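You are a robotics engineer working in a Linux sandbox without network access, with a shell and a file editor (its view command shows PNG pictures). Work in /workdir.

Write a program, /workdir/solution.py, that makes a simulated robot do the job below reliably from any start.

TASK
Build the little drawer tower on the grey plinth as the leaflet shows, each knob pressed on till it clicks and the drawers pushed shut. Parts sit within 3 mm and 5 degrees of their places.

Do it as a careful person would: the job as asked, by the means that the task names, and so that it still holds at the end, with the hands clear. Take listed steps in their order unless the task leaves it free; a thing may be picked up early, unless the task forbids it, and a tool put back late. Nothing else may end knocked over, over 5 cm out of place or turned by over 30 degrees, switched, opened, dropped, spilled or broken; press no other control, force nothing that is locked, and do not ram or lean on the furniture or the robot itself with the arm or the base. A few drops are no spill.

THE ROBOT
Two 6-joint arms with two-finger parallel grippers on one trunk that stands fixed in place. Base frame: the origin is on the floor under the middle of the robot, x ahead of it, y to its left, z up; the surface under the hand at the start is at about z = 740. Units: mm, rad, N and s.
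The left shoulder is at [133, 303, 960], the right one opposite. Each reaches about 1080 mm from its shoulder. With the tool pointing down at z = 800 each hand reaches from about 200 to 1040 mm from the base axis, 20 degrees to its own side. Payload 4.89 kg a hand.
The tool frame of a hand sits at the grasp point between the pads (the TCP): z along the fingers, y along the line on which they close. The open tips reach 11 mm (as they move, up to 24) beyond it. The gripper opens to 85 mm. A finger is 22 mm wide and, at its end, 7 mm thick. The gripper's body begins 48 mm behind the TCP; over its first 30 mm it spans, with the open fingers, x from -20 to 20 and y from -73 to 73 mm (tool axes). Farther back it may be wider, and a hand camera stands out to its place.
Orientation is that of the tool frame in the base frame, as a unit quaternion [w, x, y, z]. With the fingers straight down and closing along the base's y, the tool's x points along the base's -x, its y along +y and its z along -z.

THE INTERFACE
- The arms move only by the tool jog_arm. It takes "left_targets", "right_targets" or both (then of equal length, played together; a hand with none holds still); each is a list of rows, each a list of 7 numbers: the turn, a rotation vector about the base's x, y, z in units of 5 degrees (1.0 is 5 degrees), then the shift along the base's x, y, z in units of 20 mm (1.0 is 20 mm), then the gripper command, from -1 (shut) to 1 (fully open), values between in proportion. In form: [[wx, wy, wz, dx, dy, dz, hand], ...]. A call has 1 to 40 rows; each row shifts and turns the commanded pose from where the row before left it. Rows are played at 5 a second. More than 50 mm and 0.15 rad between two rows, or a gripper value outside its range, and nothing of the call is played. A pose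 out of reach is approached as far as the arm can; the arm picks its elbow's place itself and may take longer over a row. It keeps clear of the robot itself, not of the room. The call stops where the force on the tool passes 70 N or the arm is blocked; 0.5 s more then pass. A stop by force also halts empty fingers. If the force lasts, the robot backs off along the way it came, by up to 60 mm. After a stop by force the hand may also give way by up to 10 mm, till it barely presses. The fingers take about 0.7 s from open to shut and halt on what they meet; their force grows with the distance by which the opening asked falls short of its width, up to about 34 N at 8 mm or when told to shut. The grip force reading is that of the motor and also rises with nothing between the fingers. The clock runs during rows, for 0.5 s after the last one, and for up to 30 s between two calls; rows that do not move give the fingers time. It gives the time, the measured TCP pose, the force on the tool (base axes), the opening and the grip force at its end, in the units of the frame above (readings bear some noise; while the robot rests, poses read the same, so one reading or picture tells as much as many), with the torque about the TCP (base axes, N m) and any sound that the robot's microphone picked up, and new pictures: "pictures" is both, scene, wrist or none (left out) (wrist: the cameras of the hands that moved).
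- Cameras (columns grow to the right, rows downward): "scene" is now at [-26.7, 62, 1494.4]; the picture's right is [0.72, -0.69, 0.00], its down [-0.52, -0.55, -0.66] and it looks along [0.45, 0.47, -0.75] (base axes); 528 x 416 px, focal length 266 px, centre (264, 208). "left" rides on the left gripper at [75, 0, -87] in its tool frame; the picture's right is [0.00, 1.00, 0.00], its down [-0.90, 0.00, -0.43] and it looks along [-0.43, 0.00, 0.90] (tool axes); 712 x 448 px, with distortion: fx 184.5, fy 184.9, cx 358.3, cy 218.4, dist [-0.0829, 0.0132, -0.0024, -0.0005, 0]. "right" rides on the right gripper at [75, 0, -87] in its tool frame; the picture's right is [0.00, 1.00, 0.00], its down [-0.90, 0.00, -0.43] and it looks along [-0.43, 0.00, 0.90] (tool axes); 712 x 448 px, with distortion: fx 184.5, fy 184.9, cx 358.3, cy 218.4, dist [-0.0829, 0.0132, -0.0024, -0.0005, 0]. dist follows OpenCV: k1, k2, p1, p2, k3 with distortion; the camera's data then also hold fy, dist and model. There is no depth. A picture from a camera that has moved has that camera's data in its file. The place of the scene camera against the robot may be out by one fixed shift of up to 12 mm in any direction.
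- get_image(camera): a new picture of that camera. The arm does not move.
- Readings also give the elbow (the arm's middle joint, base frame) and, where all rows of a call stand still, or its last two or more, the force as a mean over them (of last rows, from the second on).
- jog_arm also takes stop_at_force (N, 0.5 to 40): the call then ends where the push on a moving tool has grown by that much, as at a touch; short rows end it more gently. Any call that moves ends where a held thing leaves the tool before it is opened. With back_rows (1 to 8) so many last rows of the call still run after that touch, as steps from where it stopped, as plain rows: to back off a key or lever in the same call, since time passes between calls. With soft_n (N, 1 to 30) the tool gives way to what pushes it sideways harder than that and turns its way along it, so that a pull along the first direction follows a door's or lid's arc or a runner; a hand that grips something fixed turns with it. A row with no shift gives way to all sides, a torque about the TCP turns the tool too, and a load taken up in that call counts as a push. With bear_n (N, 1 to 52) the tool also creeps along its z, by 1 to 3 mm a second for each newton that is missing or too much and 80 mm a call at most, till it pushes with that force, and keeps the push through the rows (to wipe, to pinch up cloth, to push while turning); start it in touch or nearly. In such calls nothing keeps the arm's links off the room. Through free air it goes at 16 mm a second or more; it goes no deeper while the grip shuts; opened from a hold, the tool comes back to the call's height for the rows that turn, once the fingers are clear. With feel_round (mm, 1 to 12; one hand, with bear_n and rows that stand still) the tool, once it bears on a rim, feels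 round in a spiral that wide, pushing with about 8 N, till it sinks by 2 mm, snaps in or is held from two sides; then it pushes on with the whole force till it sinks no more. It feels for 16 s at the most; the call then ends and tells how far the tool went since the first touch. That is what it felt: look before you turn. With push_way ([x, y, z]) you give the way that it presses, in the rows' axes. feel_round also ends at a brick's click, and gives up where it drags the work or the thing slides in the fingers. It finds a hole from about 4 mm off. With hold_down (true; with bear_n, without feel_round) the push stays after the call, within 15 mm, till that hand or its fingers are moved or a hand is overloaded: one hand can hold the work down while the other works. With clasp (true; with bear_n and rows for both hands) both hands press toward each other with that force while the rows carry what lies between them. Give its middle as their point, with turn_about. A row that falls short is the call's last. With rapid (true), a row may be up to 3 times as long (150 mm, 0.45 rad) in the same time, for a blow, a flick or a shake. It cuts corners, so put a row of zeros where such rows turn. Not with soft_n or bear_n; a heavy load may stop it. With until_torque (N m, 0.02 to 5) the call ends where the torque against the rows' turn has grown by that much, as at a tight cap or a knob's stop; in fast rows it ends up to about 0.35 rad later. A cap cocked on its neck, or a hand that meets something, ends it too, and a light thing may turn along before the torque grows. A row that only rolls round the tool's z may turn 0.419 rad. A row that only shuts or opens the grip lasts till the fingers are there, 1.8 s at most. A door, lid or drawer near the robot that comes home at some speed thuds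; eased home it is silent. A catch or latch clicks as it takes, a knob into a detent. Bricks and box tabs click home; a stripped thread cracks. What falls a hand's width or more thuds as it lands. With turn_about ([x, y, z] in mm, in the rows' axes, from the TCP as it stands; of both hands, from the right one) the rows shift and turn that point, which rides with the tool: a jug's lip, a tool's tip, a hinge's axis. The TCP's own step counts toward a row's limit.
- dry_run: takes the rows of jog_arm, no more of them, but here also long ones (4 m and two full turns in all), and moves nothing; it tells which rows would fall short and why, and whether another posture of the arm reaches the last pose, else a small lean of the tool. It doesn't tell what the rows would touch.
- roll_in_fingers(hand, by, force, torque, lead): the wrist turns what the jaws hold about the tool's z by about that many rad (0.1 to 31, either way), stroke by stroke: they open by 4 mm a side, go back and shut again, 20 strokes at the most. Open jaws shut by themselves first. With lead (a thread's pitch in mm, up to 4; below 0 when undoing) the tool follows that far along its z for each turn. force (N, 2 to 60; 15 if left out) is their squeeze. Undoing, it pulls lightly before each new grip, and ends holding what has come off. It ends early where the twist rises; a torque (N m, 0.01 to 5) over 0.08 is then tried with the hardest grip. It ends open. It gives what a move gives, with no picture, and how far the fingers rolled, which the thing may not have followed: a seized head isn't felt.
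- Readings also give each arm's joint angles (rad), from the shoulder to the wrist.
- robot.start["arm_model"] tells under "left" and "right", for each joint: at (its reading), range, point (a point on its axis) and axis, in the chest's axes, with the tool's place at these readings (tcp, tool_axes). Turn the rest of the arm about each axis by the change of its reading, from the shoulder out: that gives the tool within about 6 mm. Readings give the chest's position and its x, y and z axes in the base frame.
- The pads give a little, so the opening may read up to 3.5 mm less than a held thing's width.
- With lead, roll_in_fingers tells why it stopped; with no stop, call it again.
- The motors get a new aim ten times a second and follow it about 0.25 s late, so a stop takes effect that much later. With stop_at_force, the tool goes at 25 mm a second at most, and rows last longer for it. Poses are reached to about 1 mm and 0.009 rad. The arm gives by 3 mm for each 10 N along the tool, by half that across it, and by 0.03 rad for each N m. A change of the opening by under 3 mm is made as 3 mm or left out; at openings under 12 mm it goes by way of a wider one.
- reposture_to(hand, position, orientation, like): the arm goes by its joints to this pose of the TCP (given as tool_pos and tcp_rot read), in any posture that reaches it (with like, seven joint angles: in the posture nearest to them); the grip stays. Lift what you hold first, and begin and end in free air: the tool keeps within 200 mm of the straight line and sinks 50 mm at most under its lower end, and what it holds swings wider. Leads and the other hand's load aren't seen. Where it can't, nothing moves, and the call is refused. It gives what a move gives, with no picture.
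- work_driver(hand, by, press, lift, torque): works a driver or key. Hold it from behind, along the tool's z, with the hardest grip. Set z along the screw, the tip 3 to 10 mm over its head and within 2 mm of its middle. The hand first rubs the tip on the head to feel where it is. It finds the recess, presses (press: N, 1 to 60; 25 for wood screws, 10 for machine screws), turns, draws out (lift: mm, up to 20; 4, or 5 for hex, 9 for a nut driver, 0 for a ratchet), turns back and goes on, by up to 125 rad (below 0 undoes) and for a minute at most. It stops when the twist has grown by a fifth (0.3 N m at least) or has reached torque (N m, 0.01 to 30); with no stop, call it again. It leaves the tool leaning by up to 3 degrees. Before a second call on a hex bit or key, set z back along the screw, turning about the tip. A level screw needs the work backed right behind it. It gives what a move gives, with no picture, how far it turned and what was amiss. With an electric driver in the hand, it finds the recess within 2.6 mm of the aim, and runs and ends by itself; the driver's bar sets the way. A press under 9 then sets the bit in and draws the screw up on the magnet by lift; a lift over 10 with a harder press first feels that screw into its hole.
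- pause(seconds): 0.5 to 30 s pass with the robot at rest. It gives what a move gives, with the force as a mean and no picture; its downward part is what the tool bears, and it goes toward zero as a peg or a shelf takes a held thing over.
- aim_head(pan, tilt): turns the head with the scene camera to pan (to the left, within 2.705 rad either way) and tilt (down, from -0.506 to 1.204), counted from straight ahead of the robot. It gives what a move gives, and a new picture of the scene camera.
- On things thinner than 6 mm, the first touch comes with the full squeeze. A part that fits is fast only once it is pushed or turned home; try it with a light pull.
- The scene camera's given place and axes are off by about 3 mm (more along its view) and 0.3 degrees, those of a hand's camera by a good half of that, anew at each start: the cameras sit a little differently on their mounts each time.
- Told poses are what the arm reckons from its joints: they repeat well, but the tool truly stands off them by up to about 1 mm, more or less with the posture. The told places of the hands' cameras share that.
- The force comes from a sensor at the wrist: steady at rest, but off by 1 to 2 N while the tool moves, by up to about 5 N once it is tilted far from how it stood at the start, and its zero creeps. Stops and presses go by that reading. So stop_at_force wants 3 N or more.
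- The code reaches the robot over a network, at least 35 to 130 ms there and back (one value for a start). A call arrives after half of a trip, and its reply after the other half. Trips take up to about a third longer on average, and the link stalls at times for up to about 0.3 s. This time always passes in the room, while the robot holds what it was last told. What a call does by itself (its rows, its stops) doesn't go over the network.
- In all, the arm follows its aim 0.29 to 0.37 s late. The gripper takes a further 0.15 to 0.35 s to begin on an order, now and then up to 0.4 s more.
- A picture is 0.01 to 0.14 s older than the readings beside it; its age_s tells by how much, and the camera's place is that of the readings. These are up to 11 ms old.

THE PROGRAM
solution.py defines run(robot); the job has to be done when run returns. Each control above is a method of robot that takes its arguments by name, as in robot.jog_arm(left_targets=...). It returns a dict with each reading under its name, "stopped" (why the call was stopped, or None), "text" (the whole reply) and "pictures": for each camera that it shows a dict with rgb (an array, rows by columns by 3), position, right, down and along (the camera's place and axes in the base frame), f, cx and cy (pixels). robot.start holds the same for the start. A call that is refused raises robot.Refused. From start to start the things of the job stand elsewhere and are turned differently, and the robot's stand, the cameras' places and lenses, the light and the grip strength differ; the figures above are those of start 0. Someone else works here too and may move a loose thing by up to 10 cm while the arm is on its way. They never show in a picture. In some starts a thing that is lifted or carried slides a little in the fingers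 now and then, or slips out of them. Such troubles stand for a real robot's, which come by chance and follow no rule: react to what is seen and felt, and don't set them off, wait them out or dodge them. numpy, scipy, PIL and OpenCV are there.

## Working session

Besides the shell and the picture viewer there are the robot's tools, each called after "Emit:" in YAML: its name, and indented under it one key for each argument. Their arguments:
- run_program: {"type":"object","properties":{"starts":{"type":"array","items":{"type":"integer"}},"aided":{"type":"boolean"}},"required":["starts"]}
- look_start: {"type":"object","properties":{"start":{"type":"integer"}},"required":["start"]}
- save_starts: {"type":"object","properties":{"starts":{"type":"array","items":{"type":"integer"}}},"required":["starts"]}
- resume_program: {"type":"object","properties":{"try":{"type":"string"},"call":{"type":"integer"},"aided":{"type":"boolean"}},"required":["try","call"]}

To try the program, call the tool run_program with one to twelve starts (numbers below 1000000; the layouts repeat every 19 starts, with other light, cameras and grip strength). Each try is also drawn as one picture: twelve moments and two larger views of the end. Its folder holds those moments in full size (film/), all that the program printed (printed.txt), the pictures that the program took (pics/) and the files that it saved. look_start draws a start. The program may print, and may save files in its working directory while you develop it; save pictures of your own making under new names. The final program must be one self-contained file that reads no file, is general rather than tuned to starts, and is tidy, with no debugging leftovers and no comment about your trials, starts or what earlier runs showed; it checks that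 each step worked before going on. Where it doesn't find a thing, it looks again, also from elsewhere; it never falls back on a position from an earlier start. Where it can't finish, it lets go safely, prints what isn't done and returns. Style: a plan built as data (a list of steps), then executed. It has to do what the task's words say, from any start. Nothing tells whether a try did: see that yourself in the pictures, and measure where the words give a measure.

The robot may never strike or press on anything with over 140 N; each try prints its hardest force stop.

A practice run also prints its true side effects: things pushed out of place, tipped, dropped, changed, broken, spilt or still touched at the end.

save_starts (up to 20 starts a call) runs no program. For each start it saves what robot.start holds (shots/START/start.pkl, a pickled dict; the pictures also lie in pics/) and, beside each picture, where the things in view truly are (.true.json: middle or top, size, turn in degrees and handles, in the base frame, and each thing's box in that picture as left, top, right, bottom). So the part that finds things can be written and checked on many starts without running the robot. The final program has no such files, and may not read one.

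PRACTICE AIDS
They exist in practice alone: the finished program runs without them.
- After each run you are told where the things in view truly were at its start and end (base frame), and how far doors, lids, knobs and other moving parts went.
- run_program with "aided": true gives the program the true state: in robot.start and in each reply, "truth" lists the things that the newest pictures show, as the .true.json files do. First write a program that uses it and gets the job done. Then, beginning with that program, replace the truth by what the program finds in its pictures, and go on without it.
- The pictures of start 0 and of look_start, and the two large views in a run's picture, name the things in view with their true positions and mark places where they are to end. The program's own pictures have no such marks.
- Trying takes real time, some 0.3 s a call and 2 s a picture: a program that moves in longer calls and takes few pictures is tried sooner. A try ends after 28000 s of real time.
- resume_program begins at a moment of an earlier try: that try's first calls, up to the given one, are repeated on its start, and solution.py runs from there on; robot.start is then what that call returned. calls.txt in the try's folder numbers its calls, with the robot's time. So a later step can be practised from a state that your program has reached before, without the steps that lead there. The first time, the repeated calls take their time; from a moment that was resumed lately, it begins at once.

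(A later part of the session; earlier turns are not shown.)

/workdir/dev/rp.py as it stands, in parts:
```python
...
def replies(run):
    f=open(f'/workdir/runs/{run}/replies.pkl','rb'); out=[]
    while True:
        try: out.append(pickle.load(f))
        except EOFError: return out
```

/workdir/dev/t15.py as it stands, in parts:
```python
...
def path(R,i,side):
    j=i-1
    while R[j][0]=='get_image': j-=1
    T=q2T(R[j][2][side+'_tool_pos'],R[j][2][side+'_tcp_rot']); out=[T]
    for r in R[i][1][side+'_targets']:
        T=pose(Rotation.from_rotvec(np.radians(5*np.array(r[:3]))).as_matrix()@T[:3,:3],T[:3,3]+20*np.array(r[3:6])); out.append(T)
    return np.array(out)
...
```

```bash
cd /workdir && for s in 0 5 62 16; do echo "=== $s"; grep -E "STEP press|pressed|poked|SETBACK|thud|heard|hold " runs/032_start$s/log.txt | cut -c1-170 | uniq | head -60; done
```

```text
=== 0
STEP press on knob 1 0 pink drawer # 183
   hold (-0.7 0.4 0.8|0.1 -0.0 0.1) [-5.8 -3.  35.6]
   pressed (0.2 0.6 3.5|0.0 0.0 0.2) [ 1.  -0.7  1. ] False
   hold (-0.5 0.2 0.8|0.0 -0.1 0.2) [-6.1 -3.5 35.8]
      #221 stopped in row 14 (right hand): force's  | heard: snap
   poked (1.1 0.0 -2.1|-0.1 0.4 0.1) [ 0.9 -3.1  1.6] True
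STEP press on knob 2 1 teal drawer # 224
   hold (-1.1 -0.0 1.1|-0.1 -0.2 -0.0) [-5.2 -2.8 34.2]
   pressed (-0.5 1.0 2.3|-0.3 -0.1 -0.2) [ 0.1 -1.7  1.1] False
   hold (-0.5 0.0 0.5|-0.1 -0.4 -0.2) [-6.1 -3.1 34.5]
      #259 stopped in row 12 (right hand): force's  | heard: snap
   poked (2.3 -0.9 -2.6|-0.1 0.3 0.0) [ 0.3 -3.4  1.8] True
STEP press on knob 3 2 purple drawer # 262
   hold (-0.6 -0.2 0.4|0.1 -0.0 0.1) [-5.4 -2.7 34.4]
   pressed (0.4 0.9 3.2|-0.1 -0.4 0.0) [ 0.3 -1.6  1.7] False
   hold (-0.7 0.2 0.3|0.1 -0.3 0.1) [-5.6 -3.4 34.2]
      #297 stopped in row 14 (right hand): force's  | heard: snap
   poked (1.4 -1.0 -1.3|-0.1 0.4 0.2) [ 0.  -3.9  1.9] True
SETBACK 303 the teal drawer is not shut
SETBACK 308 the teal drawer is not shut
=== 5
SETBACK 133 the teal drawer did not go into its place
SETBACK 143 the teal drawer did not go into its place
SETBACK 151 the teal drawer did not go into its place
SETBACK 165 the teal drawer did not go into its place
SETBACK 187 the teal drawer did not go into its place
SETBACK 195 the teal drawer did not go into its place
SETBACK 209 the teal drawer did not go into its place
SETBACK 217 the teal drawer did not go into its place
SETBACK 239 the teal drawer did not go into its place
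SETBACK 253 the teal drawer did not go into its place
SETBACK 288 the pink drawer did not go into its place
SETBACK 299 the tower is not where it was
SETBACK 315 the pink drawer did not go into its place
SETBACK 350 the purple drawer did not go into its place
SETBACK 368 the purple drawer is not shut
STEP press on knob 1 0 pink drawer # 373
   hold (-0.4 0.3 1.6|-0.1 -0.1 0.1) [-5.7 -2.1 35.1]
   pressed (0.6 0.6 2.3|0.0 -0.1 0.0) [ 1.3 -1.3  0.8] False
   hold (-0.9 0.0 1.1|0.0 0.1 -0.1) [-5.  -2.8 35.1]
      #411 stopped in row 12 (right hand): force's  | heard: snap
   poked (1.7 -0.8 -2.1|-0.2 0.2 0.1) [ 1.  -1.3  1.1] True
STEP press on knob 2 1 teal drawer # 414
   hold (-0.9 -0.3 2.5|-0.1 -0.0 0.0) [-5.5 -1.8 35.3]
   pressed (0.5 -0.5 3.0|-0.2 0.2 0.0) [ 2.1 -0.8  0.7] False
   hold (-1.3 -0.1 1.5|0.3 -0.0 -0.1) [-4.  -2.8 34.5]
      #449 stopped in row 13 (right hand): force's  | heard: snap
   poked (1.6 -0.7 -1.8|0.1 0.1 -0.3) [ 0.9 -1.6  2.3] True
STEP press on knob 3 2 purple drawer # 452
   hold (-0.7 0.5 1.9|-0.2 -0.1 0.0) [-4.9 -2.3 34.7]
   pressed (-0.6 1.1 7.2|0.1 0.0 0.0) [ 1.5 -1.4  1.1] False
   hold (-0.1 -0.5 0.3|0.1 -0.2 0.1) [-4.8 -2.4 34.4]
      #488 stopped in row 11 (right hand): force's  | heard: snap
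   poked (3.0 -0.8 -2.8|-0.0 0.8 -0.0) [ 1.5 -2.2  1.8] True
SETBACK 494 the teal drawer is not shut
=== 62
STEP press on knob 1 0 pink drawer # 183
   hold (-0.8 0.4 1.2|0.3 -0.1 -0.1) [-5.9 -3.5 34.3]
   pressed (0.5 -0.2 2.7|-0.1 -0.0 -0.1) [1.8 2.7 0.9] False
   hold (-1.1 0.1 1.1|-0.1 -0.1 0.1) [-5.9 -2.7 34.1]
      #221 stopped in row 12 (right hand): force's  | heard: snap
   poked (1.6 -0.2 -2.2|-0.1 0.2 -0.2) [-0.2  0.9  1.8] True
STEP press on knob 2 1 teal drawer # 224
   hold (-1.4 -0.2 0.9|-0.2 -0.4 0.1) [-2.9 -1.  33.3]
   pressed (0.6 0.7 2.3|-0.0 -0.1 0.1) [1.3 2.8 0.2] False
   hold (-1.0 -0.6 1.1|-0.1 0.1 -0.2) [-5.2 -3.1 34.5]
      #260 stopped in row 14 (right hand): force's  | heard: snap
   poked (1.0 0.0 -1.3|-0.2 0.2 0.1) [0.4 1.1 1.3] True
STEP press on knob 3 2 purple drawer # 263
SETBACK 266 the knob 3 is not where it was
   hold (-1.2 -0.3 1.3|0.1 -0.2 -0.2) [-3.8 -0.6 33.4]
      #295 stopped in row 13 (right hand): force's  | heard: snap
   pressed (1.3 0.2 0.9|-0.2 -0.1 0.2) [0.7 4.8 0. ] True
=== 16
SETBACK 133 the teal drawer did not go into its place
SETBACK 141 the teal drawer did not go into its place
SETBACK 203 the purple drawer did not go into its place
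STEP press on knob 1 0 pink drawer # 221
   hold (-0.6 -0.5 1.0|0.1 -0.4 0.3) [-3.5 -2.2 34.7]
   pressed (-0.4 -0.1 3.5|0.1 0.0 -0.3) [-2.9  4.3  0.9] False
SETBACK 251 the knob 1 is not in its place
SETBACK 277 the knob 1 is not to be seen
SETBACK 301 the knob 1 is not to be seen
SETBACK 325 the knob 1 is not to be seen
SETBACK 349 the knob 1 is not to be seen
SETBACK 374 the knob 1 is not to be seen
SETBACK 398 the knob 1 is not to be seen
SETBACK 422 the knob 1 is not to be seen
SETBACK 446 the knob 1 is not to be seen
SETBACK 470 the knob 1 is not to be seen
SETBACK 494 the knob 1 is not to be seen
SETBACK 518 the knob 1 is not to be seen
SETBACK 542 the knob 1 is not to be seen
SETBACK 566 the knob 1 is not to be seen
SETBACK 590 the knob 1 is not to be seen
SETBACK 614 the knob 1 is not to be seen
SETBACK 638 the knob 1 is not to be seen
SETBACK 662 the knob 1 is not to be seen
SETBACK 686 the knob 1 is not to be seen
SETBACK 710 the knob 1 is not to be seen
STEP press on knob 2 1 teal drawer # 710
   hold (-0.4 0.2 1.3|-0.1 -0.1 0.1) [-5.7 -4.7 35. ]
   pressed (0.1 0.3 -0.2|-0.0 -0.2 -0.2) [-2.6  1.7  0.7] False
   hold (-0.5 0.2 1.5|-0.0 -0.3 0.2) [-6.  -4.9 34.5]
      #746 stopped in row 13 (right hand): force's  | heard: snap
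   poked (0.5 -0.3 -1.8|0.0 0.7 0.1) [-2.1  1.4  0.7] True
STEP press on knob 3 2 purple drawer # 749
   hold (-0.5 0.2 0.7|-0.2 -0.1 -0.1) [-5.1 -4.8 34.7]
   pressed (-0.3 0.7 2.8|0.2 0.1 0.1) [-1.7  2.8  1.2] False
   hold (-0.6 -0.2 1.6|-0.1 -0.4 0.0) [-5.7 -4.6 34.8]
   poked (-6.9 0.6 7.0|0.1 0.0 0.2) [-2.7 -0.6  1.5] False
SETBACK 791 the knob 3 has not clicked
SETBACK 817 the knob 3 is not to be seen
SETBACK 849 the fingers did not get hold of the knob 3
SETBACK 873 the knob 3 is not to be seen
SETBACK 899 the knob 3 is not where it was
SETBACK 923 the knob 3 is not to be seen
SETBACK 948 the knob 3 is not to be seen
SETBACK 974 the knob 3 is not to be seen
SETBACK 998 the knob 3 is not to be seen
SETBACK 1022 the knob 3 is not to be seen
SETBACK 1046 the knob 3 is not to be seen
SETBACK 1070 the knob 3 is not to be seen
SETBACK 1094 the knob 3 is not to be seen
SETBACK 1118 the knob 3 is not to be seen
SETBACK 1142 the knob 3 is not to be seen
SETBACK 1166 the knob 3 is not to be seen
SETBACK 1190 the knob 3 is not to be seen
SETBACK 1214 the knob 3 is not to be seen
SETBACK 1240 the knob 3 is not to be seen
SETBACK 1264 the knob 3 is not to be seen
```

```bash
cd /workdir && awk '/STEP slide in teal/,/STEP push shut teal/' runs/032_start5/log.txt | cut -c1-190 | head -150
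```

```text
STEP slide in teal drawer 1 top # 117
  take teal drawer left 1.4 grip (46.9 23.1 48.7|-105.4 105.4 36.3) # 117
   sharpen teal drawer 0.61 52 change (0.8 0.3 -0.6|-0.1 0.3 0.1) [true off [-0.1 -0.1  0.6] yaw -0.6]
   width 3.0 at (0.2 -0.1 -0.0|-0.2 0.1 -0.1)
   in hand teal drawer 0.57 [0.58, 0.59, 0.58] 44 off (0.0 0.2 -0.4|0.0 0.0 0.0) w 3.0
   in hand teal drawer 0.54 [0.56, 0.57, 0.56] 44 off (0.1 0.4 -0.3|-0.0 -0.1 0.0) w 3.0
   vantage -0.38 [-110.   55.   90.   20.] # 125
   in hand teal drawer 0.57 [0.61, 0.63, 0.61] 43 off (0.1 0.4 0.1|0.0 -0.0 -0.0) w 3.0
   tower 0.53 0.53 175 change (-0.7 1.0 -0.1|0.5 -0.0 -0.4)  [true off [ 0.4  2.1 -0.7] yaw 179.7]
   SLID 0.46 0.57 (0.0 -0.0 1.4|-0.0 2.5 -0.0)
   in hand teal drawer 0.57 [0.57, 0.6, 0.57] 43 off (-0.0 -0.0 0.0|-0.0 0.0 0.0) w 3.0
   ready (-0.0 9.8 0.2|0.1 0.0 0.1)
      #132 stopped in row 6 (left hand): force's li | 
SETBACK 133 the teal drawer did not go into its place
   vantage -0.3 [110.  55.  45. -20.] # 133
   in hand teal drawer 0.58 [0.62, 0.64, 0.62] 43 off (0.1 -0.0 -0.2|-0.2 -0.0 0.0) w 3.0
   tower 0.47 0.48 157 change (-1.6 3.4 -0.3|-0.3 0.2 0.9)  [true off [-1.6  2.8 -1. ] yaw -179.4]
   in hand teal drawer 0.56 [0.56, 0.6, 0.56] 43 off (0.1 -0.1 -0.0|-0.1 -0.0 -0.0) w 3.0
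   ready (0.1 10.2 0.2|-0.0 -0.1 -0.1)
   SLID 0.56 0.65 (-0.4 0.2 0.3|0.9 0.6 -0.2)
   in hand teal drawer 0.65 [0.59, 0.65, 0.59] 43 off (0.0 0.0 0.0|-0.0 -0.0 0.0) w 3.0
   tower 0.53 0.50 31 change (0.4 -1.2 0.5|-0.2 -0.2 0.3)  [true off [-1.5  1.6 -0.5] yaw -179.1]
      #142 stopped in row 11 (left hand): force's l | 
   in 17.8 (1.5 -71.5 3.7|-0.4 -1.0 -0.5) [-0.2  2.3  0.7]
SETBACK 143 the teal drawer did not go into its place
   vantage -0.35 [-110.   55.   90.   20.] # 143
   SLID 0.34 0.61 (5.0 0.0 2.3|-0.0 -3.0 -0.0)
   in hand teal drawer 0.61 [0.61, 0.62, 0.6] 50 off (0.0 -0.0 -0.0|-0.0 -0.0 0.0) w 3.0
   tower 0.54 0.55 182 change (1.9 -0.3 0.4|0.4 -0.2 -0.8)  [true off [ 0.2  2.2 -0.6] yaw 179.8]
   in hand teal drawer 0.55 [0.57, 0.57, 0.57] 49 off (0.1 -0.7 0.3|-0.2 -0.0 0.1) w 3.0
   ready (0.3 9.6 -0.0|0.0 0.3 0.3)
      #150 stopped in row 4 (left hand): force's li | 
SETBACK 151 the teal drawer did not go into its place
   in hand teal drawer 0.53 [0.56, 0.57, 0.56] 51 off (-0.0 -0.0 -0.2|0.4 0.1 -0.1) w 3.0
   in hand teal drawer 0.54 [0.55, 0.55, 0.55] 50 off (0.0 -0.1 0.1|0.2 0.0 -0.0) w 3.0
   SLID 0.34 0.56 (0.5 0.0 2.4|-0.0 -4.3 0.0)
   in hand teal drawer 0.56 [0.56, 0.58, 0.56] 53 off (0.0 0.0 0.0|-0.0 0.0 -0.0) w 3.0
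   find tower 0.45 0.44 (-0.5 -0.5 -1.6|-0.5 0.2 0.4) (-0.3 -0.7 -1.8|-0.6 0.2 0.5)
   still there? pink drawer 0.53 (-0.0 0.4 -0.8|-0.1 0.7 0.4)
   vantage -0.28 [-110.    0.   90.    0.] # 157
   in hand teal drawer 0.50 [0.54, 0.55, 0.54] 52 off (-0.1 0.7 -0.2|0.2 0.0 -0.0) w 3.0
   tower 0.52 0.52 116 change (1.7 3.6 -1.0|0.1 -0.0 0.1)  [true off [ 1.8  4.3 -1.5] yaw -179.8]
   SLID 0.44 0.53 (-0.4 0.2 -1.7|0.8 -0.7 -0.7)
   in hand teal drawer 0.53 [0.49, 0.53, 0.49] 52 off (-0.0 0.0 0.0|-0.0 -0.0 -0.0) w 3.0
   ready (0.2 9.4 0.3|-0.2 0.1 0.3)
      #164 stopped in row 3 (left hand): force's li | 
SETBACK 165 the teal drawer did not go into its place
  stopover ('left', np.float64(1.5), '(451.8 613.2 852.0|-89.0 -15.7 15.7)')
   in hand teal drawer 0.48 [0.48, 0.58, 0.48] 53 off (-0.2 0.1 -0.3|-0.1 0.1 -0.0) w 3.0
      #169 stopped in row 12 (left hand): force's l | 
  take teal drawer left 1.06 grip (46.9 25.9 42.3|-110.4 110.4 29.6) # 171
   sharpen teal drawer 0.56 58 change (-1.0 0.1 -0.4|0.1 0.9 -0.2) [true off [-0.5 -0.3  0.4] yaw 0.2]
   width 3.0 at (-0.3 -0.2 0.1|-0.3 0.0 0.1)
   in hand teal drawer 0.52 [0.52, 0.52, 0.52] 49 off (0.1 0.4 -0.8|0.0 -0.0 0.0) w 3.0
   in hand teal drawer 0.54 [0.53, 0.54, 0.53] 49 off (0.1 0.5 -1.0|-0.0 -0.0 0.0) w 3.0
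   vantage -0.16 [-110.   55.   90.   20.] # 179
   in hand teal drawer 0.49 [0.58, 0.58, 0.59] 49 off (0.1 0.5 -0.9|0.0 -0.1 0.0) w 3.0
   tower 0.51 0.51 167 change (-1.2 -1.0 -0.1|0.2 -0.0 0.4)  [true off [ 0.5  2.5 -1.7] yaw 179.6]
   in hand teal drawer 0.53 [0.54, 0.54, 0.54] 49 off (0.0 0.6 -1.2|0.3 -0.0 0.0) w 3.0
   ready (0.0 10.5 -0.2|0.1 -0.1 -0.0)
      #186 stopped in row 5 (left hand): force's li | 
SETBACK 187 the teal drawer did not go into its place
   vantage -0.17 [-110.  -55.   90.    0.] # 187
   in hand teal drawer 0.57 [0.59, 0.6, 0.59] 49 off (0.0 0.9 -1.2|0.3 -0.0 -0.0) w 3.0
   tower 0.54 0.54 75 change (-0.5 1.5 1.1|-0.3 0.1 0.6)  [true off [ 0.2  2.  -0.5] yaw -179.8]
   SLID 0.47 0.54 (-0.3 -0.0 3.0|-0.0 3.4 -0.1)
   SLID 0.54 0.59 (1.3 0.9 -3.4|2.8 -1.6 0.9)
   in hand teal drawer 0.59 [0.54, 0.59, 0.53] 49 off (-0.0 0.0 -0.0|-0.0 0.0 0.0) w 3.0
   ready (0.1 10.0 0.5|0.0 0.2 -0.1)
      #194 stopped in row 3 (left hand): force's li | 
SETBACK 195 the teal drawer did not go into its place
   in hand teal drawer 0.51 [0.51, 0.51, 0.51] 48 off (0.0 -0.3 0.4|-0.2 -0.0 0.0) w 3.0
   in hand teal drawer 0.50 [0.53, 0.57, 0.53] 49 off (-0.1 1.9 -1.9|-0.2 -0.1 -0.0) w 3.0
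   SLID 0.30 0.53 (-2.6 -0.0 7.3|-0.1 -0.8 0.0)
   in hand teal drawer 0.53 [0.53, 0.56, 0.53] 49 off (0.0 -0.0 0.0|0.0 -0.0 -0.0) w 3.0
   find tower 0.49 0.49 (0.6 -0.7 -1.5|0.0 -0.3 -0.2) (0.7 -0.7 -1.5|-0.0 -0.3 -0.2)
   still there? pink drawer 0.48 (-0.2 0.5 -0.7|0.6 0.1 -0.5)
   found pink drawer 0.53 [446. 385. 802.] [ 0. -1. -0.]
   hues ('pink drawer',) [-12.]
  refound pink drawer (425.2 384.7 854.6|-69.0 69.0 -69.1) [true off [-1.1 -0.  -0.8] yaw -1.8]
   vantage -0.16 [-110.    0.   90.    0.] # 201
   in hand teal drawer 0.57 [0.57, 0.57, 0.57] 48 off (-0.0 0.7 -0.1|-0.1 -0.0 0.0) w 3.0
   tower 0.52 0.52 111 change (0.4 2.3 -0.9|0.2 0.1 -0.1)  [true off [ 0.4  2.4 -1.4] yaw 179.9]
   in hand teal drawer 0.55 [0.55, 0.55, 0.55] 49 off (-0.0 0.3 0.1|-0.0 -0.0 0.0) w 3.0
   ready (-0.9 10.1 -0.2|-0.3 0.1 -0.4)
      #208 stopped in row 3 (left hand): force's li | 
SETBACK 209 the teal drawer did not go into its place
   vantage -0.19 [-110.    0.   90.   20.] # 209
   in hand teal drawer 0.51 [0.52, 0.51, 0.51] 49 off (-0.0 0.5 -0.2|-0.1 -0.0 -0.0) w 3.0
   tower 0.50 0.50 151 change (-0.4 1.3 -0.5|-0.1 -0.0 1.1)  [true off [ 0.2  3.8 -1.9] yaw 180.0]
   in hand teal drawer 0.55 [0.56, 0.56, 0.56] 49 off (-0.0 0.3 0.1|-0.0 -0.0 -0.0) w 3.0
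   ready (-0.3 10.0 0.0|0.1 0.3 0.0)
      #216 stopped in row 3 (left hand): force's li | 
SETBACK 217 the teal drawer did not go into its place
  stopover ('left', np.float64(1.5), '(451.2 616.6 852.0|-89.0 -15.7 15.7)')
   SLID 0.34 0.57 (-1.4 0.0 1.4|-0.0 4.1 -0.0)
   in hand teal drawer 0.57 [0.57, 0.62, 0.56] 44 off (0.0 0.0 0.0|-0.0 0.0 0.0) w 3.0
      #221 stopped in row 12 (left hand): force's l | 
  take teal drawer left 1.03 grip (46.9 25.9 42.3|-110.4 110.4 29.6) # 223
   sharpen teal drawer 0.52 57 change (-0.8 0.1 -0.5|0.1 2.5 -0.0) [true off [-0.3  0.2  0.5] yaw 0.5]
   width 3.0 at (-0.5 0.4 -0.1|0.1 0.1 -0.1)
   in hand teal drawer 0.52 [0.53, 0.52, 0.52] 49 off (0.1 0.2 -0.2|0.1 -0.0 0.0) w 3.0
   in hand teal drawer 0.54 [0.54, 0.55, 0.54] 49 off (0.0 0.4 -0.2|0.0 -0.0 0.0) w 3.0
   vantage -0.29 [110.  55.  45. -20.] # 231
   SLID 0.48 0.54 (-0.0 -0.1 -0.2|-0.2 -1.2 -0.3)
   in hand teal drawer 0.54 [0.52, 0.54, 0.53] 50 off (0.0 0.0 0.0|-0.0 0.0 -0.0) w 3.0
   tower 0.51 0.48 162 change (-1.5 0.3 0.3|-0.0 0.1 1.4)  [true off [-1.3  2.2 -1.6] yaw -178.7]
   in hand teal drawer 0.51 [0.51, 0.5, 0.49] 49 off (0.0 0.2 -0.2|-0.1 -0.0 0.0) w 3.0
   ready (-0.2 10.4 -0.2|0.2 0.1 -0.3)
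      #238 stopped in row 5 (left hand): force's li | 
SETBACK 239 the teal drawer did not go into its place
   SLID 0.26 0.56 (-2.8 -0.0 6.1|0.0 1.5 0.0)
   in hand teal drawer 0.56 [0.56, 0.55, 0.55] 47 off (0.0 -0.0 0.0|0.0 -0.0 0.0) w 3.0
   in hand teal drawer 0.49 [0.5, 0.51, 0.5] 47 off (0.0 -0.2 0.2|-0.0 -0.0 -0.0) w 3.0
   in hand teal drawer 0.46 [0.46, 0.47, 0.46] 47 off (0.0 0.1 0.1|-0.1 -0.0 -0.0) w 3.0
   find tower 0.52 0.52 (2.4 -0.5 -0.3|-0.1 -0.2 -0.7) (2.4 -0.5 -0.3|-0.1 -0.2 -0.7)
   still there? pink drawer 0.56 (-0.5 -0.5 1.6|-0.1 -1.2 -0.5)
   vantage -0.24 [110.  55.  45. -20.] # 245
   SLID 0.43 0.54 (-0.2 -0.0 0.1|0.0 1.9 -0.0)
   in hand teal drawer 0.54 [0.54, 0.55, 0.53] 44 off (-0.0 0.0 0.0|-0.0 0.0 -0.0) w 3.0
   tower 0.52 0.53 168 change (-2.2 2.4 -1.0|0.1 0.1 1.0)  [true off [-1.9  3.1 -1.5] yaw -179.3]
   in hand teal drawer 0.54 [0.55, 0.54, 0.54] 44 off (0.0 -0.1 0.1|-0.1 -0.0 0.0) w 3.0
   ready (0.2 9.9 -0.4|0.0 -0.0 0.1)
      #252 stopped in row 4 (left hand): force's li | 
SETBACK 253 the teal drawer did not go into its place
   vantage -0.16 [-110.   55.   90.   20.] # 253
   in hand teal drawer 0.53 [0.53, 0.55, 0.54] 46 off (0.0 0.8 -0.6|0.0 -0.0 -0.1) w 3.0
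   tower 0.50 0.50 169 change (2.0 0.8 -0.4|0.2 -0.1 -0.2)  [true off [ 0.1  2.7 -1.9] yaw -179.5]
   SLID 0.47 0.61 (-1.1 -0.0 2.7|0.0 5.8 -0.0)
   in hand teal drawer 0.61 [0.61, 0.59, 0.61] 38 off (0.0 0.0 0.0|-0.0 -0.0 -0.0) w 3.0
   ready (-0.5 10.0 -0.3|-0.0 0.3 0.2)
   in hand teal drawer 0.66 [0.66, 0.62, 0.66] 36 off (-0.0 0.7 -0.3|-0.1 -0.0 -0.0) w 3.0
   tower 0.49 0.48 24 change (0.1 0.3 1.1|-0.3 -0.1 -0.2)  [true off [ 0.2  2.9 -0.8] yaw -179.8]
   in 0.6 (-0.9 -54.0 2.5|0.0 0.3 0.2) [ 0.4  0.8 -0.2]
   in hand teal drawer 0.59 [0.61, 0.62, 0.6] 33 off (-0.0 0.4 -0.2|-0.0 0.0 -0.1) w 3.0
   tower 0.58 0.57 64 change (-0.9 -1.2 1.8|-0.4 -0.1 -0.2)  [true off [-0.9  1.6 -0.1] yaw -179.7]
   tower 0.56 0.56 98 change (0.4 1.5 -1.3|0.0 0.1 -0.2)  [true off [-0.4  3.1 -1.4] yaw -180.0]
   check teal drawer 0.59 41 (1.1 -0.2 1.4|-0.1 -0.4 -0.1)
   colour 0.95
STEP push shut teal drawer 1 teal drawer # 266
```

```bash
cd /workdir && cat dev/t42.py; cat dev/vt.py; cat src/b_shapes.py
```

```text
import glob,re,sys
for f in sorted(glob.glob('/workdir/runs/'+sys.argv[1]+'/log.txt')):
    L=open(f).read().split('STEP '); out=[]
    for b in L:
        if not b.startswith('slide in'): continue
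        ls=b.split('\n'); s=''; side=''
        for i,l in enumerate(ls):
            if l.startswith('  take'): side=l.split()[3][0]; s+=' T'+side
            if l.startswith('   ready'):
                nxt=ls[i+1:i+6]; m=re.search(r'stopped in row (\d+)',nxt[0])
                if m and 'SETBACK' in nxt[1]: s+=' a'+m[1]
                elif any(x.startswith('   in ') and not x.startswith('   in hand') for x in nxt):
                    x=[x for x in nxt if x.startswith('   in ') and not x.startswith('   in hand')][0]; s+=' ok' if float(x.split()[1])<12 else ' b'+x.split()[1]
                else: s+=' v'
        out.append(ls[0].split()[2][:4]+s)
    print(f.split('/')[-2],' | '.join(out))
import sys,pickle,json,glob,os,time
sys.path.insert(0,'/workdir/dev')
for f in sorted(glob.glob('/workdir/src/*.py')): exec(compile(open(f).read(),f,'exec'))
def log(*a): pass
def show(T): return '(' + ' '.join(f'{v:.1f}' for v in T[:3, 3]) + '|' + ' '.join(f'{v:.1f}' for v in np.degrees(Rotation.from_matrix(T[:3, :3]).as_rotvec())) + ')'
def call_no(): return 0
def true_error(*a): return ''
def truth_pose(t):
    n=t['name']; c=np.array(t['centre'],float); R=turn(Z,t.get('yaw',0))
    if 'plinth' in n: return 'plinth',PLINTH,shift([*c[:2],t['foot_top_z'][0]])@R
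    if n=='tower frame': return 'frame',FRAME,shift([*c[:2],t['foot_top_z'][0]])@R
    if n=='tower top': return 'top',TOP,shift([*c[:2],t['foot_top_z'][0]])@R
    if 'little' in n: return n.split()[1],DRAWER,shift([*c[:2],t['foot_top_z'][0]])@R@turn(X,-90)@shift([0,-112,-20.5])
    if 'knob' in n: return 'knob',KNOB,shift([*c[:2],t['foot_top_z'][0]])@R
    return None
def q2T(p,q): return pose(Rotation.from_quat([q[1],q[2],q[3],q[0]]).as_matrix(),p)
def load(d,n,slip=np.eye(4)):
    r=pickle.load(open(f'/workdir/{d}/{n}.pkl','rb')); T=pose(r['R'],r['p']); v=View(r['pic'],T,slip@inverse(T)@camera_pose(r['pic']),r['width']); v.rec=r; return v
def start_view(s,side,slip=np.eye(4)):
    d=pickle.load(open(f'/workdir/shots/{s}/start.pkl','rb'))
    T=q2T(d[side+'_tool_pos'],d[side+'_tcp_rot']); return View(d['pictures'][side],T,slip@inverse(T)@camera_pose(d['pictures'][side]),d[side+'_gripper_width'])
def overlay(v,items,box=None,sc=3,others=None,label=''):
    if box is None:
        px=np.vstack([v.project(carry(T,s.corners)) for s,T in items]); c=np.clip((px.min(0)+px.max(0))/2,[110,80],[600,368]).astype(int); box=(c[0]-110,c[1]-80,c[0]+110,c[1]+80)
    im=cv2.resize(v.rgb[box[1]:box[3],box[0]:box[2],::-1].clip(0,255).astype(np.uint8),None,fx=sc,fy=sc,interpolation=cv2.INTER_CUBIC)
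    for k,(s,T) in enumerate(items):
        p,a,sh,_=v.edges(s,T,[o for j,o in enumerate(items) if j!=k] if others is None else others)
        for u in (v.project(p[sh])-box[:2]+0.5)*sc-0.5: cv2.circle(im,(int(u[0]*16),int(u[1]*16)),12,[(0,0,255),(0,255,0),(255,0,0),(0,255,255)][k%4],-1,cv2.LINE_AA,4)
    cv2.putText(im,str(label),(5,22),0,.7,(0,0,255),2)
    return im
def tile(ims,cols,out='/workdir/pics/a.png'):
    ims=list(ims)
    while len(ims)%cols: ims.append(ims[0]*0)
    cv2.imwrite(out,np.vstack([np.hstack(ims[i:i+cols]) for i in range(0,len(ims),cols)]))
np.set_printoptions(precision=2,suppress=True,linewidth=170)
def tune(score,d,steps,passes=3):
    d=dict(d); best=score(d)
    for p in range(passes):
        for k in steps:
            h=steps[k]/(1+p*0.5)
            for _ in range(4):
                a,b=score({**d,k:d[k]-h}),score({**d,k:d[k]+h})
                if max(a,b)<=best:
                    x=d[k]+0.5*h*(a-b)/min(a-2*best+b,-1e-9); s=score({**d,k:x})
                    if s>best: d[k],best=x,s
                    break
                d[k],best=(d[k]-h,a) if a>b else (d[k]+h,b)
        print({k:round(float(v),2) for k,v in d.items()},round(best,4),flush=True)
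    return d
_slips={}
def slips(s):
    if s not in _slips:
        out={}
        for side in('left','right'):
            v=start_view(s,side); f=fit(v.pads,v.tool,[v],2.5,0.1,axes=v.tool[:3,:3]); out[side]=inverse(f.pose)@v.tool
        _slips[s]=out
    return _slips[s]
def dview(s,n):
    p=f'/workdir/data/{s}/{n}.pkl'
    if not os.path.exists(p): return None
    side=pickle.load(open(p,'rb'))['side']; return load(f'data/{s}',n,slips(s)[side])
def dthings(s): return [x for x in map(truth_pose,pickle.load(open(f'/workdir/data/{s}/things.pkl','rb'))) if x]
def resting(shape,R):
    c=carry(R,shape.corners); return shift([-c[:,0].mean(),-c[:,1].mean(),-c[:,2].min()])@R
def all_truth(s): return pickle.load(open(f'/workdir/data/{s}/things.pkl','rb'))
def truth_things(ts):
    out={};n={'frame':0,'knob':0}
    for t in ts:
        x=truth_pose(t); name=t['name']
        if x:
            k=x[0]
            if k in n: n[k]+=1; k=f'{k} {n[k]}'
            if x[1] is DRAWER: k+=' drawer'
            out[k]=x[2]
        elif name in('frame tray','drawer tray','leaflet'): out[name]=shift([*t['centre'][:2],740])@turn(Z,t['yaw'])
    return out
def err(name,T,truth):
    s=kind_of(name); best=None
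    for n,P in truth.items():
        if kind_of(n) is s:
            for a in np.arange(0,360,s.period or 2):
                d=np.linalg.norm(centre_of(s.shape,T)-centre_of(s.shape,P)); an=apart(T,P@turn(Z,a))[1]
                if best is None or d+an*.01<best[0]+best[1]*.01: best=(d,an)
    return best or (999,999)
def true_world(s):
    w=World(); w.loose=truth_things(all_truth(s)); w.fence(); w.tower=w.loose.pop('plinth'); w.built['plinth']=np.eye(4); return w
from rp import replies
class Replay:
    """views of a recorded run: Replay('019_start10').view(call)"""
    def __init__(s,run):
        s.R=replies(run); st=s.R[0][2]
        class Rb: start=st
        s.arms={k:Arm(Rb,k,World(),{}) for k in SIDES}
    def arm(s,i):
        side=s.R[i][1]['camera']; a=s.arms[side]; j=i
        while s.R[j][0]=='get_image': j-=1
        a.note(s.R[j][2]); a.picture=s.R[i][2]['pictures'][side]; return a
    def view(s,i): a=s.arm(i); return a.view(a.pose)
    def pics(s): return [i for i,r in enumerate(s.R) if r[0]=='get_image']
    def truth(s,i): return s.R[i][2].get('truth')
def parse(t):
    a,b=t.strip('()').split('|'); return pose(Rotation.from_rotvec(np.radians(np.array(b.split(),float))).as_matrix(),np.array(a.split(),float))

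# ---------------------------------------------------------------- shapes

Solid = namedtuple('Solid', 'pose half radius')       # a prism along its z with rounded corners
ALONG = {'x': np.array([Y, Z, X]).T, 'y': np.array([Z, X, Y]).T, 'z': np.eye(3)}


def block(x, y, z, radius=0.0, along='z'):
    low, high = np.sort([x, y, z]).T
    return Solid(pose(ALONG[along], (low + high) / 2), ALONG[along].T @ (high - low) / 2, radius)


def rod(x, y, z, radius):
    return block((x - radius, x + radius), (y - radius, y + radius), z, radius)


def moved(solids, T):
    return [s._replace(pose=T @ s.pose) for s in solids]


def centre_of(shape, T):
    return carry(T, shape.middle[None])[..., 0, :]


def outline(solid, piece):
    """A solid's edges in short pieces: points, the normals of the two faces that meet there, and the rounding."""
    (a, b, c), r = solid.half, solid.radius
    spots = (np.arange(5) + 0.5) / 5
    pieces = []

    def line(start, end, n1, n2, rounding):
        length = np.linalg.norm(end - start)
        count = round(length / piece + 0.2)
        for s in (np.arange(count)[:, None] + spots) / max(count, 1):
            pieces.append(np.broadcast_arrays(start + s[:, None] * (end - start), n1, n2, rounding))

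    for quarter in range(4):
        u, v = heading(90 * quarter), heading(90 * quarter + 90)
        corner = (u + v) * (a - r, b - r, 0)
        line(corner - c * Z, corner + c * Z, u, v, r)
        for end in (-Z, Z):
            rim = corner + r * u + c * end
            line(rim, rim - 2 * v * (corner @ v), u, end, 0.0)
            count = round(r / 5.5 + 0.1)
            for s in (np.arange(count)[:, None] + spots) / max(count, 1):
                out = heading(90 * (quarter + s))
                pieces.append(np.broadcast_arrays(corner + r * out + c * end, out, end, 0.0))
    points, n1, n2, rounding = np.moveaxis(np.reshape(pieces, (-1, 4, 5, 3)), 1, 0)
    R = solid.pose[:3, :3]
    return carry(solid.pose, points), n1 @ R.T, n2 @ R.T, rounding[..., :1]


def inside(solid, points):
    beyond = np.abs((points - solid.pose[:3, 3]) @ solid.pose[:3, :3]) - solid.half
    return (beyond[..., 2] < 0) & (np.linalg.norm(np.maximum(beyond[..., :2] + solid.radius, 0), axis=-1)
                                   <= solid.radius)


class Shape:
    """A union of solids, the first of them less a hollow, with the edges that a camera can see on it."""

    def __init__(self, solids, hollow=None, piece=14.0):
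        self.solids, self.hollow = solids, hollow
        prisms = solids + [hollow] * bool(hollow)
        slabs = np.array([X, Y, Z, unit(X + Y), unit(X - Y)])
        self.normals = np.array([slabs @ s.pose[:3, :3].T for s in prisms])
        self.middles = np.einsum('mkj,mj->mk', self.normals, [s.pose[:3, 3] for s in prisms])
        self.reach = np.array([np.abs(slabs) @ s.half - [0, 0, 0, 0.42 * s.radius, 0.42 * s.radius] for s in prisms])
        corners = np.array(list(itertools.product((-1, 1), repeat=3)))
        points = np.vstack([carry(s.pose, corners * s.half) for s in solids])
        self.middle, self.half = (points.max(0) + points.min(0)) / 2, np.ptp(points, axis=0) / 2
        self.corners = self.middle + corners * self.half
        outlines = [outline(s, piece) for s in solids]
        if hollow:
            outlines.append(outline(hollow, piece))
        points, n1, n2, rounding = map(np.concatenate, zip(*outlines))
        signs = np.array([(1, 1), (1, -1), (-1, 1), (-1, -1)])
        filled = np.array([self.holds(points + 0.3 * (a * n1 + b * n2)).mean(1) > 0.5 for a, b in signs]).T
        rounded, count = rounding[:, 0, 0] > 0, filled.sum(1)
        self.groove = (count == 3) & ~rounded
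        outward = np.where(self.groove[:, None], signs[filled.argmin(1)], -signs[filled.argmax(1)])
        outward[rounded] = 1
        under, over = (self.holds(points + (rounding + d) * unit(n1 + n2)).mean(1) > 0.5 for d in (-0.4, 0.4))
        keep = np.where(rounded, under & ~over, count % 2 == 1)
        self.edges = [e[keep] for e in (points, n1 * outward[:, None, :1], n2 * outward[:, None, 1:], rounding)]
        self.groove = self.groove[keep]

    def holds(self, points):
        within = [inside(s, points) for s in self.solids]
        if self.hollow:
            within[0] &= ~inside(self.hollow, points)
        return np.any(within, 0)

    def hides(self, eye, points, margin=-0.15):
        """Whether the shape lies between the eye and the points (all in the shape's axes)."""
        normals, reach = self.normals.reshape(-1, 3).T, self.reach + margin
        if self.hollow:
            reach[-1] = self.reach[-1] + abs(margin)
        rate = ((points - eye) @ normals).astype(np.float32)
        rate[rate == 0] = 1e-6
        middle = (self.middles.ravel() - eye @ normals).astype(np.float32) / rate
        half = reach.ravel().astype(np.float32) / np.abs(rate)
        split = points.shape[:-1] + reach.shape
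        enter = np.maximum((middle - half).reshape(split).max(-1), 0)
        leave = np.minimum((middle + half).reshape(split).min(-1), 1)
        hit = enter < leave
        if self.hollow:
            hit[..., 0] &= (enter[..., -1] > enter[..., 0]) | (leave[..., -1] < leave[..., 0])
        return hit[..., :len(self.solids)].any(-1)

    def seen_from(self, eye):
        """The edges as they show from the eye: points, directions, outward normals, and which of them show."""
        points, n1, n2, rounding = self.edges
        view = unit(eye - points)
        f1, f2 = np.sum(n1 * view, -1, keepdims=True), np.sum(n2 * view, -1, keepdims=True)
        skyline = f1 * f2 < 0
        out = unit(np.where(skyline & (rounding > 0), np.abs(f2) * n1 + np.abs(f1) * n2, n1 + n2))
        points = points + rounding * out
        shows = (skyline & ~self.groove[:, None, None] | (f1 > 0) & (f2 > 0) & (rounding <= 2.5))[..., 0]
        shows[shows] = ~self.hides(eye, (points + (0.3 + 0.09 * rounding) * out)[shows])
        return points, np.cross(n1, n2), out, shows


class Stack:
    """Shapes with their poses, seen as one."""

    def __init__(self, parts):
        self.parts = parts
        self.corners = np.vstack([carry(T, shape.corners) for shape, T in parts])
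        self.middle, self.half = (self.corners.max(0) + self.corners.min(0)) / 2, np.ptp(self.corners, axis=0) / 2
        self.groove = np.concatenate([shape.groove for shape, _ in parts])

    def hides(self, eye, points, margin=-0.15):
        return np.any([shape.hides(carry(inverse(T), eye[None])[0], carry(inverse(T), points), margin)
                       for shape, T in self.parts], 0)

    def seen_from(self, eye):
        pieces = []
        for shape, T in self.parts:
            points, along, out, shows = shape.seen_from(carry(inverse(T), eye[None])[0])
            points, along, out = carry(T, points), along @ T[:3, :3].T, out @ T[:3, :3].T
            for other, where in self.parts:
                if where is not T and shows.any():
                    ends = carry(inverse(where), np.vstack([eye, (points + 0.5 * out)[shows]]))
                    shows[shows] = ~other.hides(ends[0], ends[1:])
            pieces.append((points, along, out, shows))
        return tuple(map(np.concatenate, zip(*pieces)))


# Sizes of the things. A thing's x runs to its right, y to its back, z up.
DESK_HEIGHT, TRAY_FLOOR = 740.0, 4.0
POSTS = list(itertools.product((-56.0, 56.0), (-52.0, 52.0)))
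PLINTH_HEIGHT, STOREY, FLOOR, PEG = 10.0, 46.0, 2.2, 7.0
DRAWER_LENGTH, DRAWER_HEIGHT, STUD = 112.0, 40.8, 7.0

PLINTH = Shape([block((-63, 63), (-60, 60), (0, PLINTH_HEIGHT), 3.0)] + [rod(x, y, (10, 15), 2.6) for x, y in POSTS])
FRAME = Shape([block((-51.7, 51.7), (-58.3, 59), (0, 45.7))]
              + [rod(x, y, z, radius) for x, y in POSTS for z, radius in (((0, 45.7), 7.0), ((45.7, 53), 2.7))],
              block((-48.8, 48.8), (-58.3, 56), (FLOOR, 45.7)))
TOP = Shape([block((-63.9, 63.9), (-61, 61), (10.5, 26.5), 8.0)] + [rod(x, y, (0, 10.5), 7.0) for x, y in POSTS]
            + [block((-47, 47), (56 * s, 58.5 * s), (0, 10.5)) for s in (-1, 1)],
            block((-61.1, 61.1), (-58.2, 58.2), (13, 26.5), 5.2))
DRAWER = Shape([block((-47.8, 47.8), (0, DRAWER_LENGTH), (0, DRAWER_HEIGHT), 2.5),
                block((-2.8, 2.8), (-STUD, 0), (17.6, 23.2), 2.8, 'y')],
               block((-46, 46), (1.8, DRAWER_LENGTH - 1.8), (2, DRAWER_HEIGHT)))
KNOB = Shape([rod(0, 0, (0, 9), 7.0), rod(0, 0, (9, 16), 10.25)], piece=8.0)
LEAFLET = Shape(moved([block((-210, 210), (0, 296), (-1, 0))], shift((0, -96, 0.5)) @ turn(X, 60)), piece=35.0)


def tray(width, depth):
    x, y = np.array([-0.5, 0.5]) * width, np.array([-0.5, 0.5]) * depth
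    return Shape([block(x, y, (0, 11), 12.0)], block(x * (1 - 6 / width), y * (1 - 6 / depth), (4, 11), 9.0), 25.0)
```

```bash
cd /workdir && cat dev/rp.py; cat dev/t43.py; python dev/t42.py '03[02]_*'; python dev/t42.py '029_*'; cat > dev/t47.py <<'EOF'
import sys; sys.path.insert(0,'/workdir/dev')
from rp import replies
R=replies('032_start5')
for i in range(128,134):
    n,kw,r=R[i]
    print(i,n,[t for t in r.get('truth',[]) if 'teal' in t['name'] or 'plinth' in t['name']])
EOF
python dev/t47.py
```

```text
import pickle,sys,glob
def replies(run):
    f=open(f'/workdir/runs/{run}/replies.pkl','rb'); out=[]
    while True:
        try: out.append(pickle.load(f))
        except EOFError: return out
exec(open('/workdir/dev/vt.py').read())
import re
first_=True
for f in sorted(glob.glob('/workdir/runs/02[678]_*/log.txt')):
    run=f.split('/')[-2]; R=None
    for b in open(f).read().split('STEP '):
        if not b.startswith('slide in'): continue
        ls=b.split('\n'); name=' '.join(ls[0].split()[2:4]); level=int(ls[0].split()[4]); van=None
        for i,l in enumerate(ls):
            if l.startswith('  take'): side=l.split()[3]; grip=l.split('grip')[1].split('#')[0].strip()
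            if l.startswith('   vantage'): van=int(l.split('#')[1])
            if l.startswith('   tower'): tw=l
            if l.startswith('   in hand'): ih=l
            if l.startswith('   ready'):
                R=R or replies(run)
                ps=[k for k in range(van,min(van+14,len(R))) if R[k][0]=='get_image' and k>van]
                t=R[ps[1]][2]['truth']
                d=[x for x in t if name in x['name']]; fr=[x for x in t if x['name'] in('tower frame','tower top','grey plinth')]
                if first_: print(d[0]); first_=False
                if not d or not fr: continue
                d=d[0]; c=np.mean([x['centre'][:2] for x in fr],0); yaw=[x['yaw'] for x in fr if x['name']=='tower frame'] or [d['yaw']]
                yaw=np.mean(yaw); loc=turn(Z,-yaw)[:3,:3]@np.r_[d['centre'][:2]-c,0]
                m=re.search(r'stopped in row (\d+)',ls[i+1]); res='MISS'+m[1] if m else 'ok   '
                floor=752.2+46*level
                print(run[-7:],name[:4],side[0],res,'x %.1f'%loc[0],'dyaw %.1f'%(d['yaw']-yaw),'z %.1f %.1f'%(d['foot_top_z'][0]-floor,d['foot_top_z'][1]-floor-40.8),'grip',grip.split('|')[0],'| tw',tw.split('true off')[-1].strip(' ]'),'| off',ih.split('off')[1].split(' w')[0])
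030_start208 teal Tl Tl ok ok ok ok | pink Tr ok ok | purp Tr ok
030_start209 teal Tl a5 ok | pink Tl ok | purp Tl ok
030_start210 teal Tl a5 ok | pink Tl a5 a6 ok | purp Tl ok
030_start211 teal Tr Tr a5 ok | pink Tr ok | purp Tl ok
030_start212 teal Tl Tl ok | pink Tr ok | purp Tr ok
030_start213 teal Tl ok | pink Tl ok | purp Tl a6 a7 a5 ok
030_start214 teal Tl a7 a5 a4 a3 Tl a6 a6 Tl Tl ok | pink Tl ok | purp Tl ok
030_start215 teal Tr ok | pink Tr a6 a6 ok | purp Tl ok
032_start0 teal Tl ok | pink Tl ok | purp Tl ok
032_start16 teal Tl a6 a6 ok | pink Tl ok | purp Tl a7 ok
032_start5 teal Tl a6 b17.8 a4 a3 Tl a5 a3 a3 a3 Tl a5 a4 ok | pink Tl a4 ok a5 ok | purp Tl a7 ok
032_start62 teal Tl ok | pink Tl ok | purp Tl ok
029_start200 teal Tr ok | pink Tr ok | purp Tr ok
029_start201 teal Tl ok | pink Tr ok | purp Tr ok
029_start202 teal Tr ok | pink Tr a4 a3 a4 ok | purp Tr ok
029_start203 pink Tr ok | purp Tr a6 a5 a6 a5 Tl ok | teal Tl a6 a5 a5 ok
029_start204 teal Tl Tr ok | pink Tr ok | purp Tr ok
029_start205 teal Tr ok | pink Tr ok | purp Tr a6 ok
029_start206 teal Tl ok | pink Tl ok | purp Tl a6 a6 a6 ok
029_start207 teal Tr ok | pink Tr ok | purp Tr ok
128 jog_arm [{'name': 'grey plinth', 'centre': [562.0, 544.0, 748.0], 'size': [128.0, 122.0, 17.0], 'yaw': 172.0, 'tilt': 0, 'foot_top_z': [740.0, 757.0]}, {'name': 'little teal drawer', 'centre': [544.0, 413.0, 816.0], 'size': [96.0, 41.0, 119.0], 'yaw': -8.0, 'tilt': 87, 'foot_top_z': [792.0, 840.0]}]
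129 get_image [{'name': 'grey plinth', 'centre': [562.0, 544.0, 748.0], 'size': [128.0, 122.0, 17.0], 'yaw': 172.0, 'tilt': 0, 'foot_top_z': [740.0, 757.0]}, {'name': 'little teal drawer', 'centre': [544.0, 413.0, 816.0], 'size': [96.0, 41.0, 119.0], 'yaw': -8.0, 'tilt': 87, 'foot_top_z': [792.0, 840.0]}]
130 jog_arm [{'name': 'grey plinth', 'centre': [562.0, 544.0, 748.0], 'size': [128.0, 122.0, 17.0], 'yaw': 172.0, 'tilt': 0, 'foot_top_z': [740.0, 757.0]}, {'name': 'little teal drawer', 'centre': [545.0, 419.0, 819.0], 'size': [96.0, 41.0, 119.0], 'yaw': -8.0, 'tilt': 90, 'foot_top_z': [798.0, 839.0]}]
131 jog_arm [{'name': 'grey plinth', 'centre': [562.0, 544.0, 748.0], 'size': [128.0, 122.0, 17.0], 'yaw': 172.0, 'tilt': 0, 'foot_top_z': [740.0, 757.0]}, {'name': 'little teal drawer', 'centre': [545.0, 424.0, 819.0], 'size': [96.0, 41.0, 119.0], 'yaw': -8.0, 'tilt': 90, 'foot_top_z': [798.0, 840.0]}]
132 jog_arm [{'name': 'grey plinth', 'centre': [563.0, 547.0, 748.0], 'size': [128.0, 122.0, 17.0], 'yaw': 172.0, 'tilt': 0, 'foot_top_z': [740.0, 757.0]}, {'name': 'little teal drawer', 'centre': [546.0, 429.0, 819.0], 'size': [96.0, 41.0, 119.0], 'yaw': -8.0, 'tilt': 90, 'foot_top_z': [798.0, 839.0]}]
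133 jog_arm [{'name': 'grey plinth', 'centre': [563.0, 547.0, 748.0], 'size': [128.0, 122.0, 17.0], 'yaw': 172.0, 'tilt': 0, 'foot_top_z': [740.0, 757.0]}, {'name': 'little teal drawer', 'centre': [543.0, 413.0, 816.0], 'size': [96.0, 41.0, 119.0], 'yaw': -8.0, 'tilt': 87, 'foot_top_z': [792.0, 840.0]}]
```

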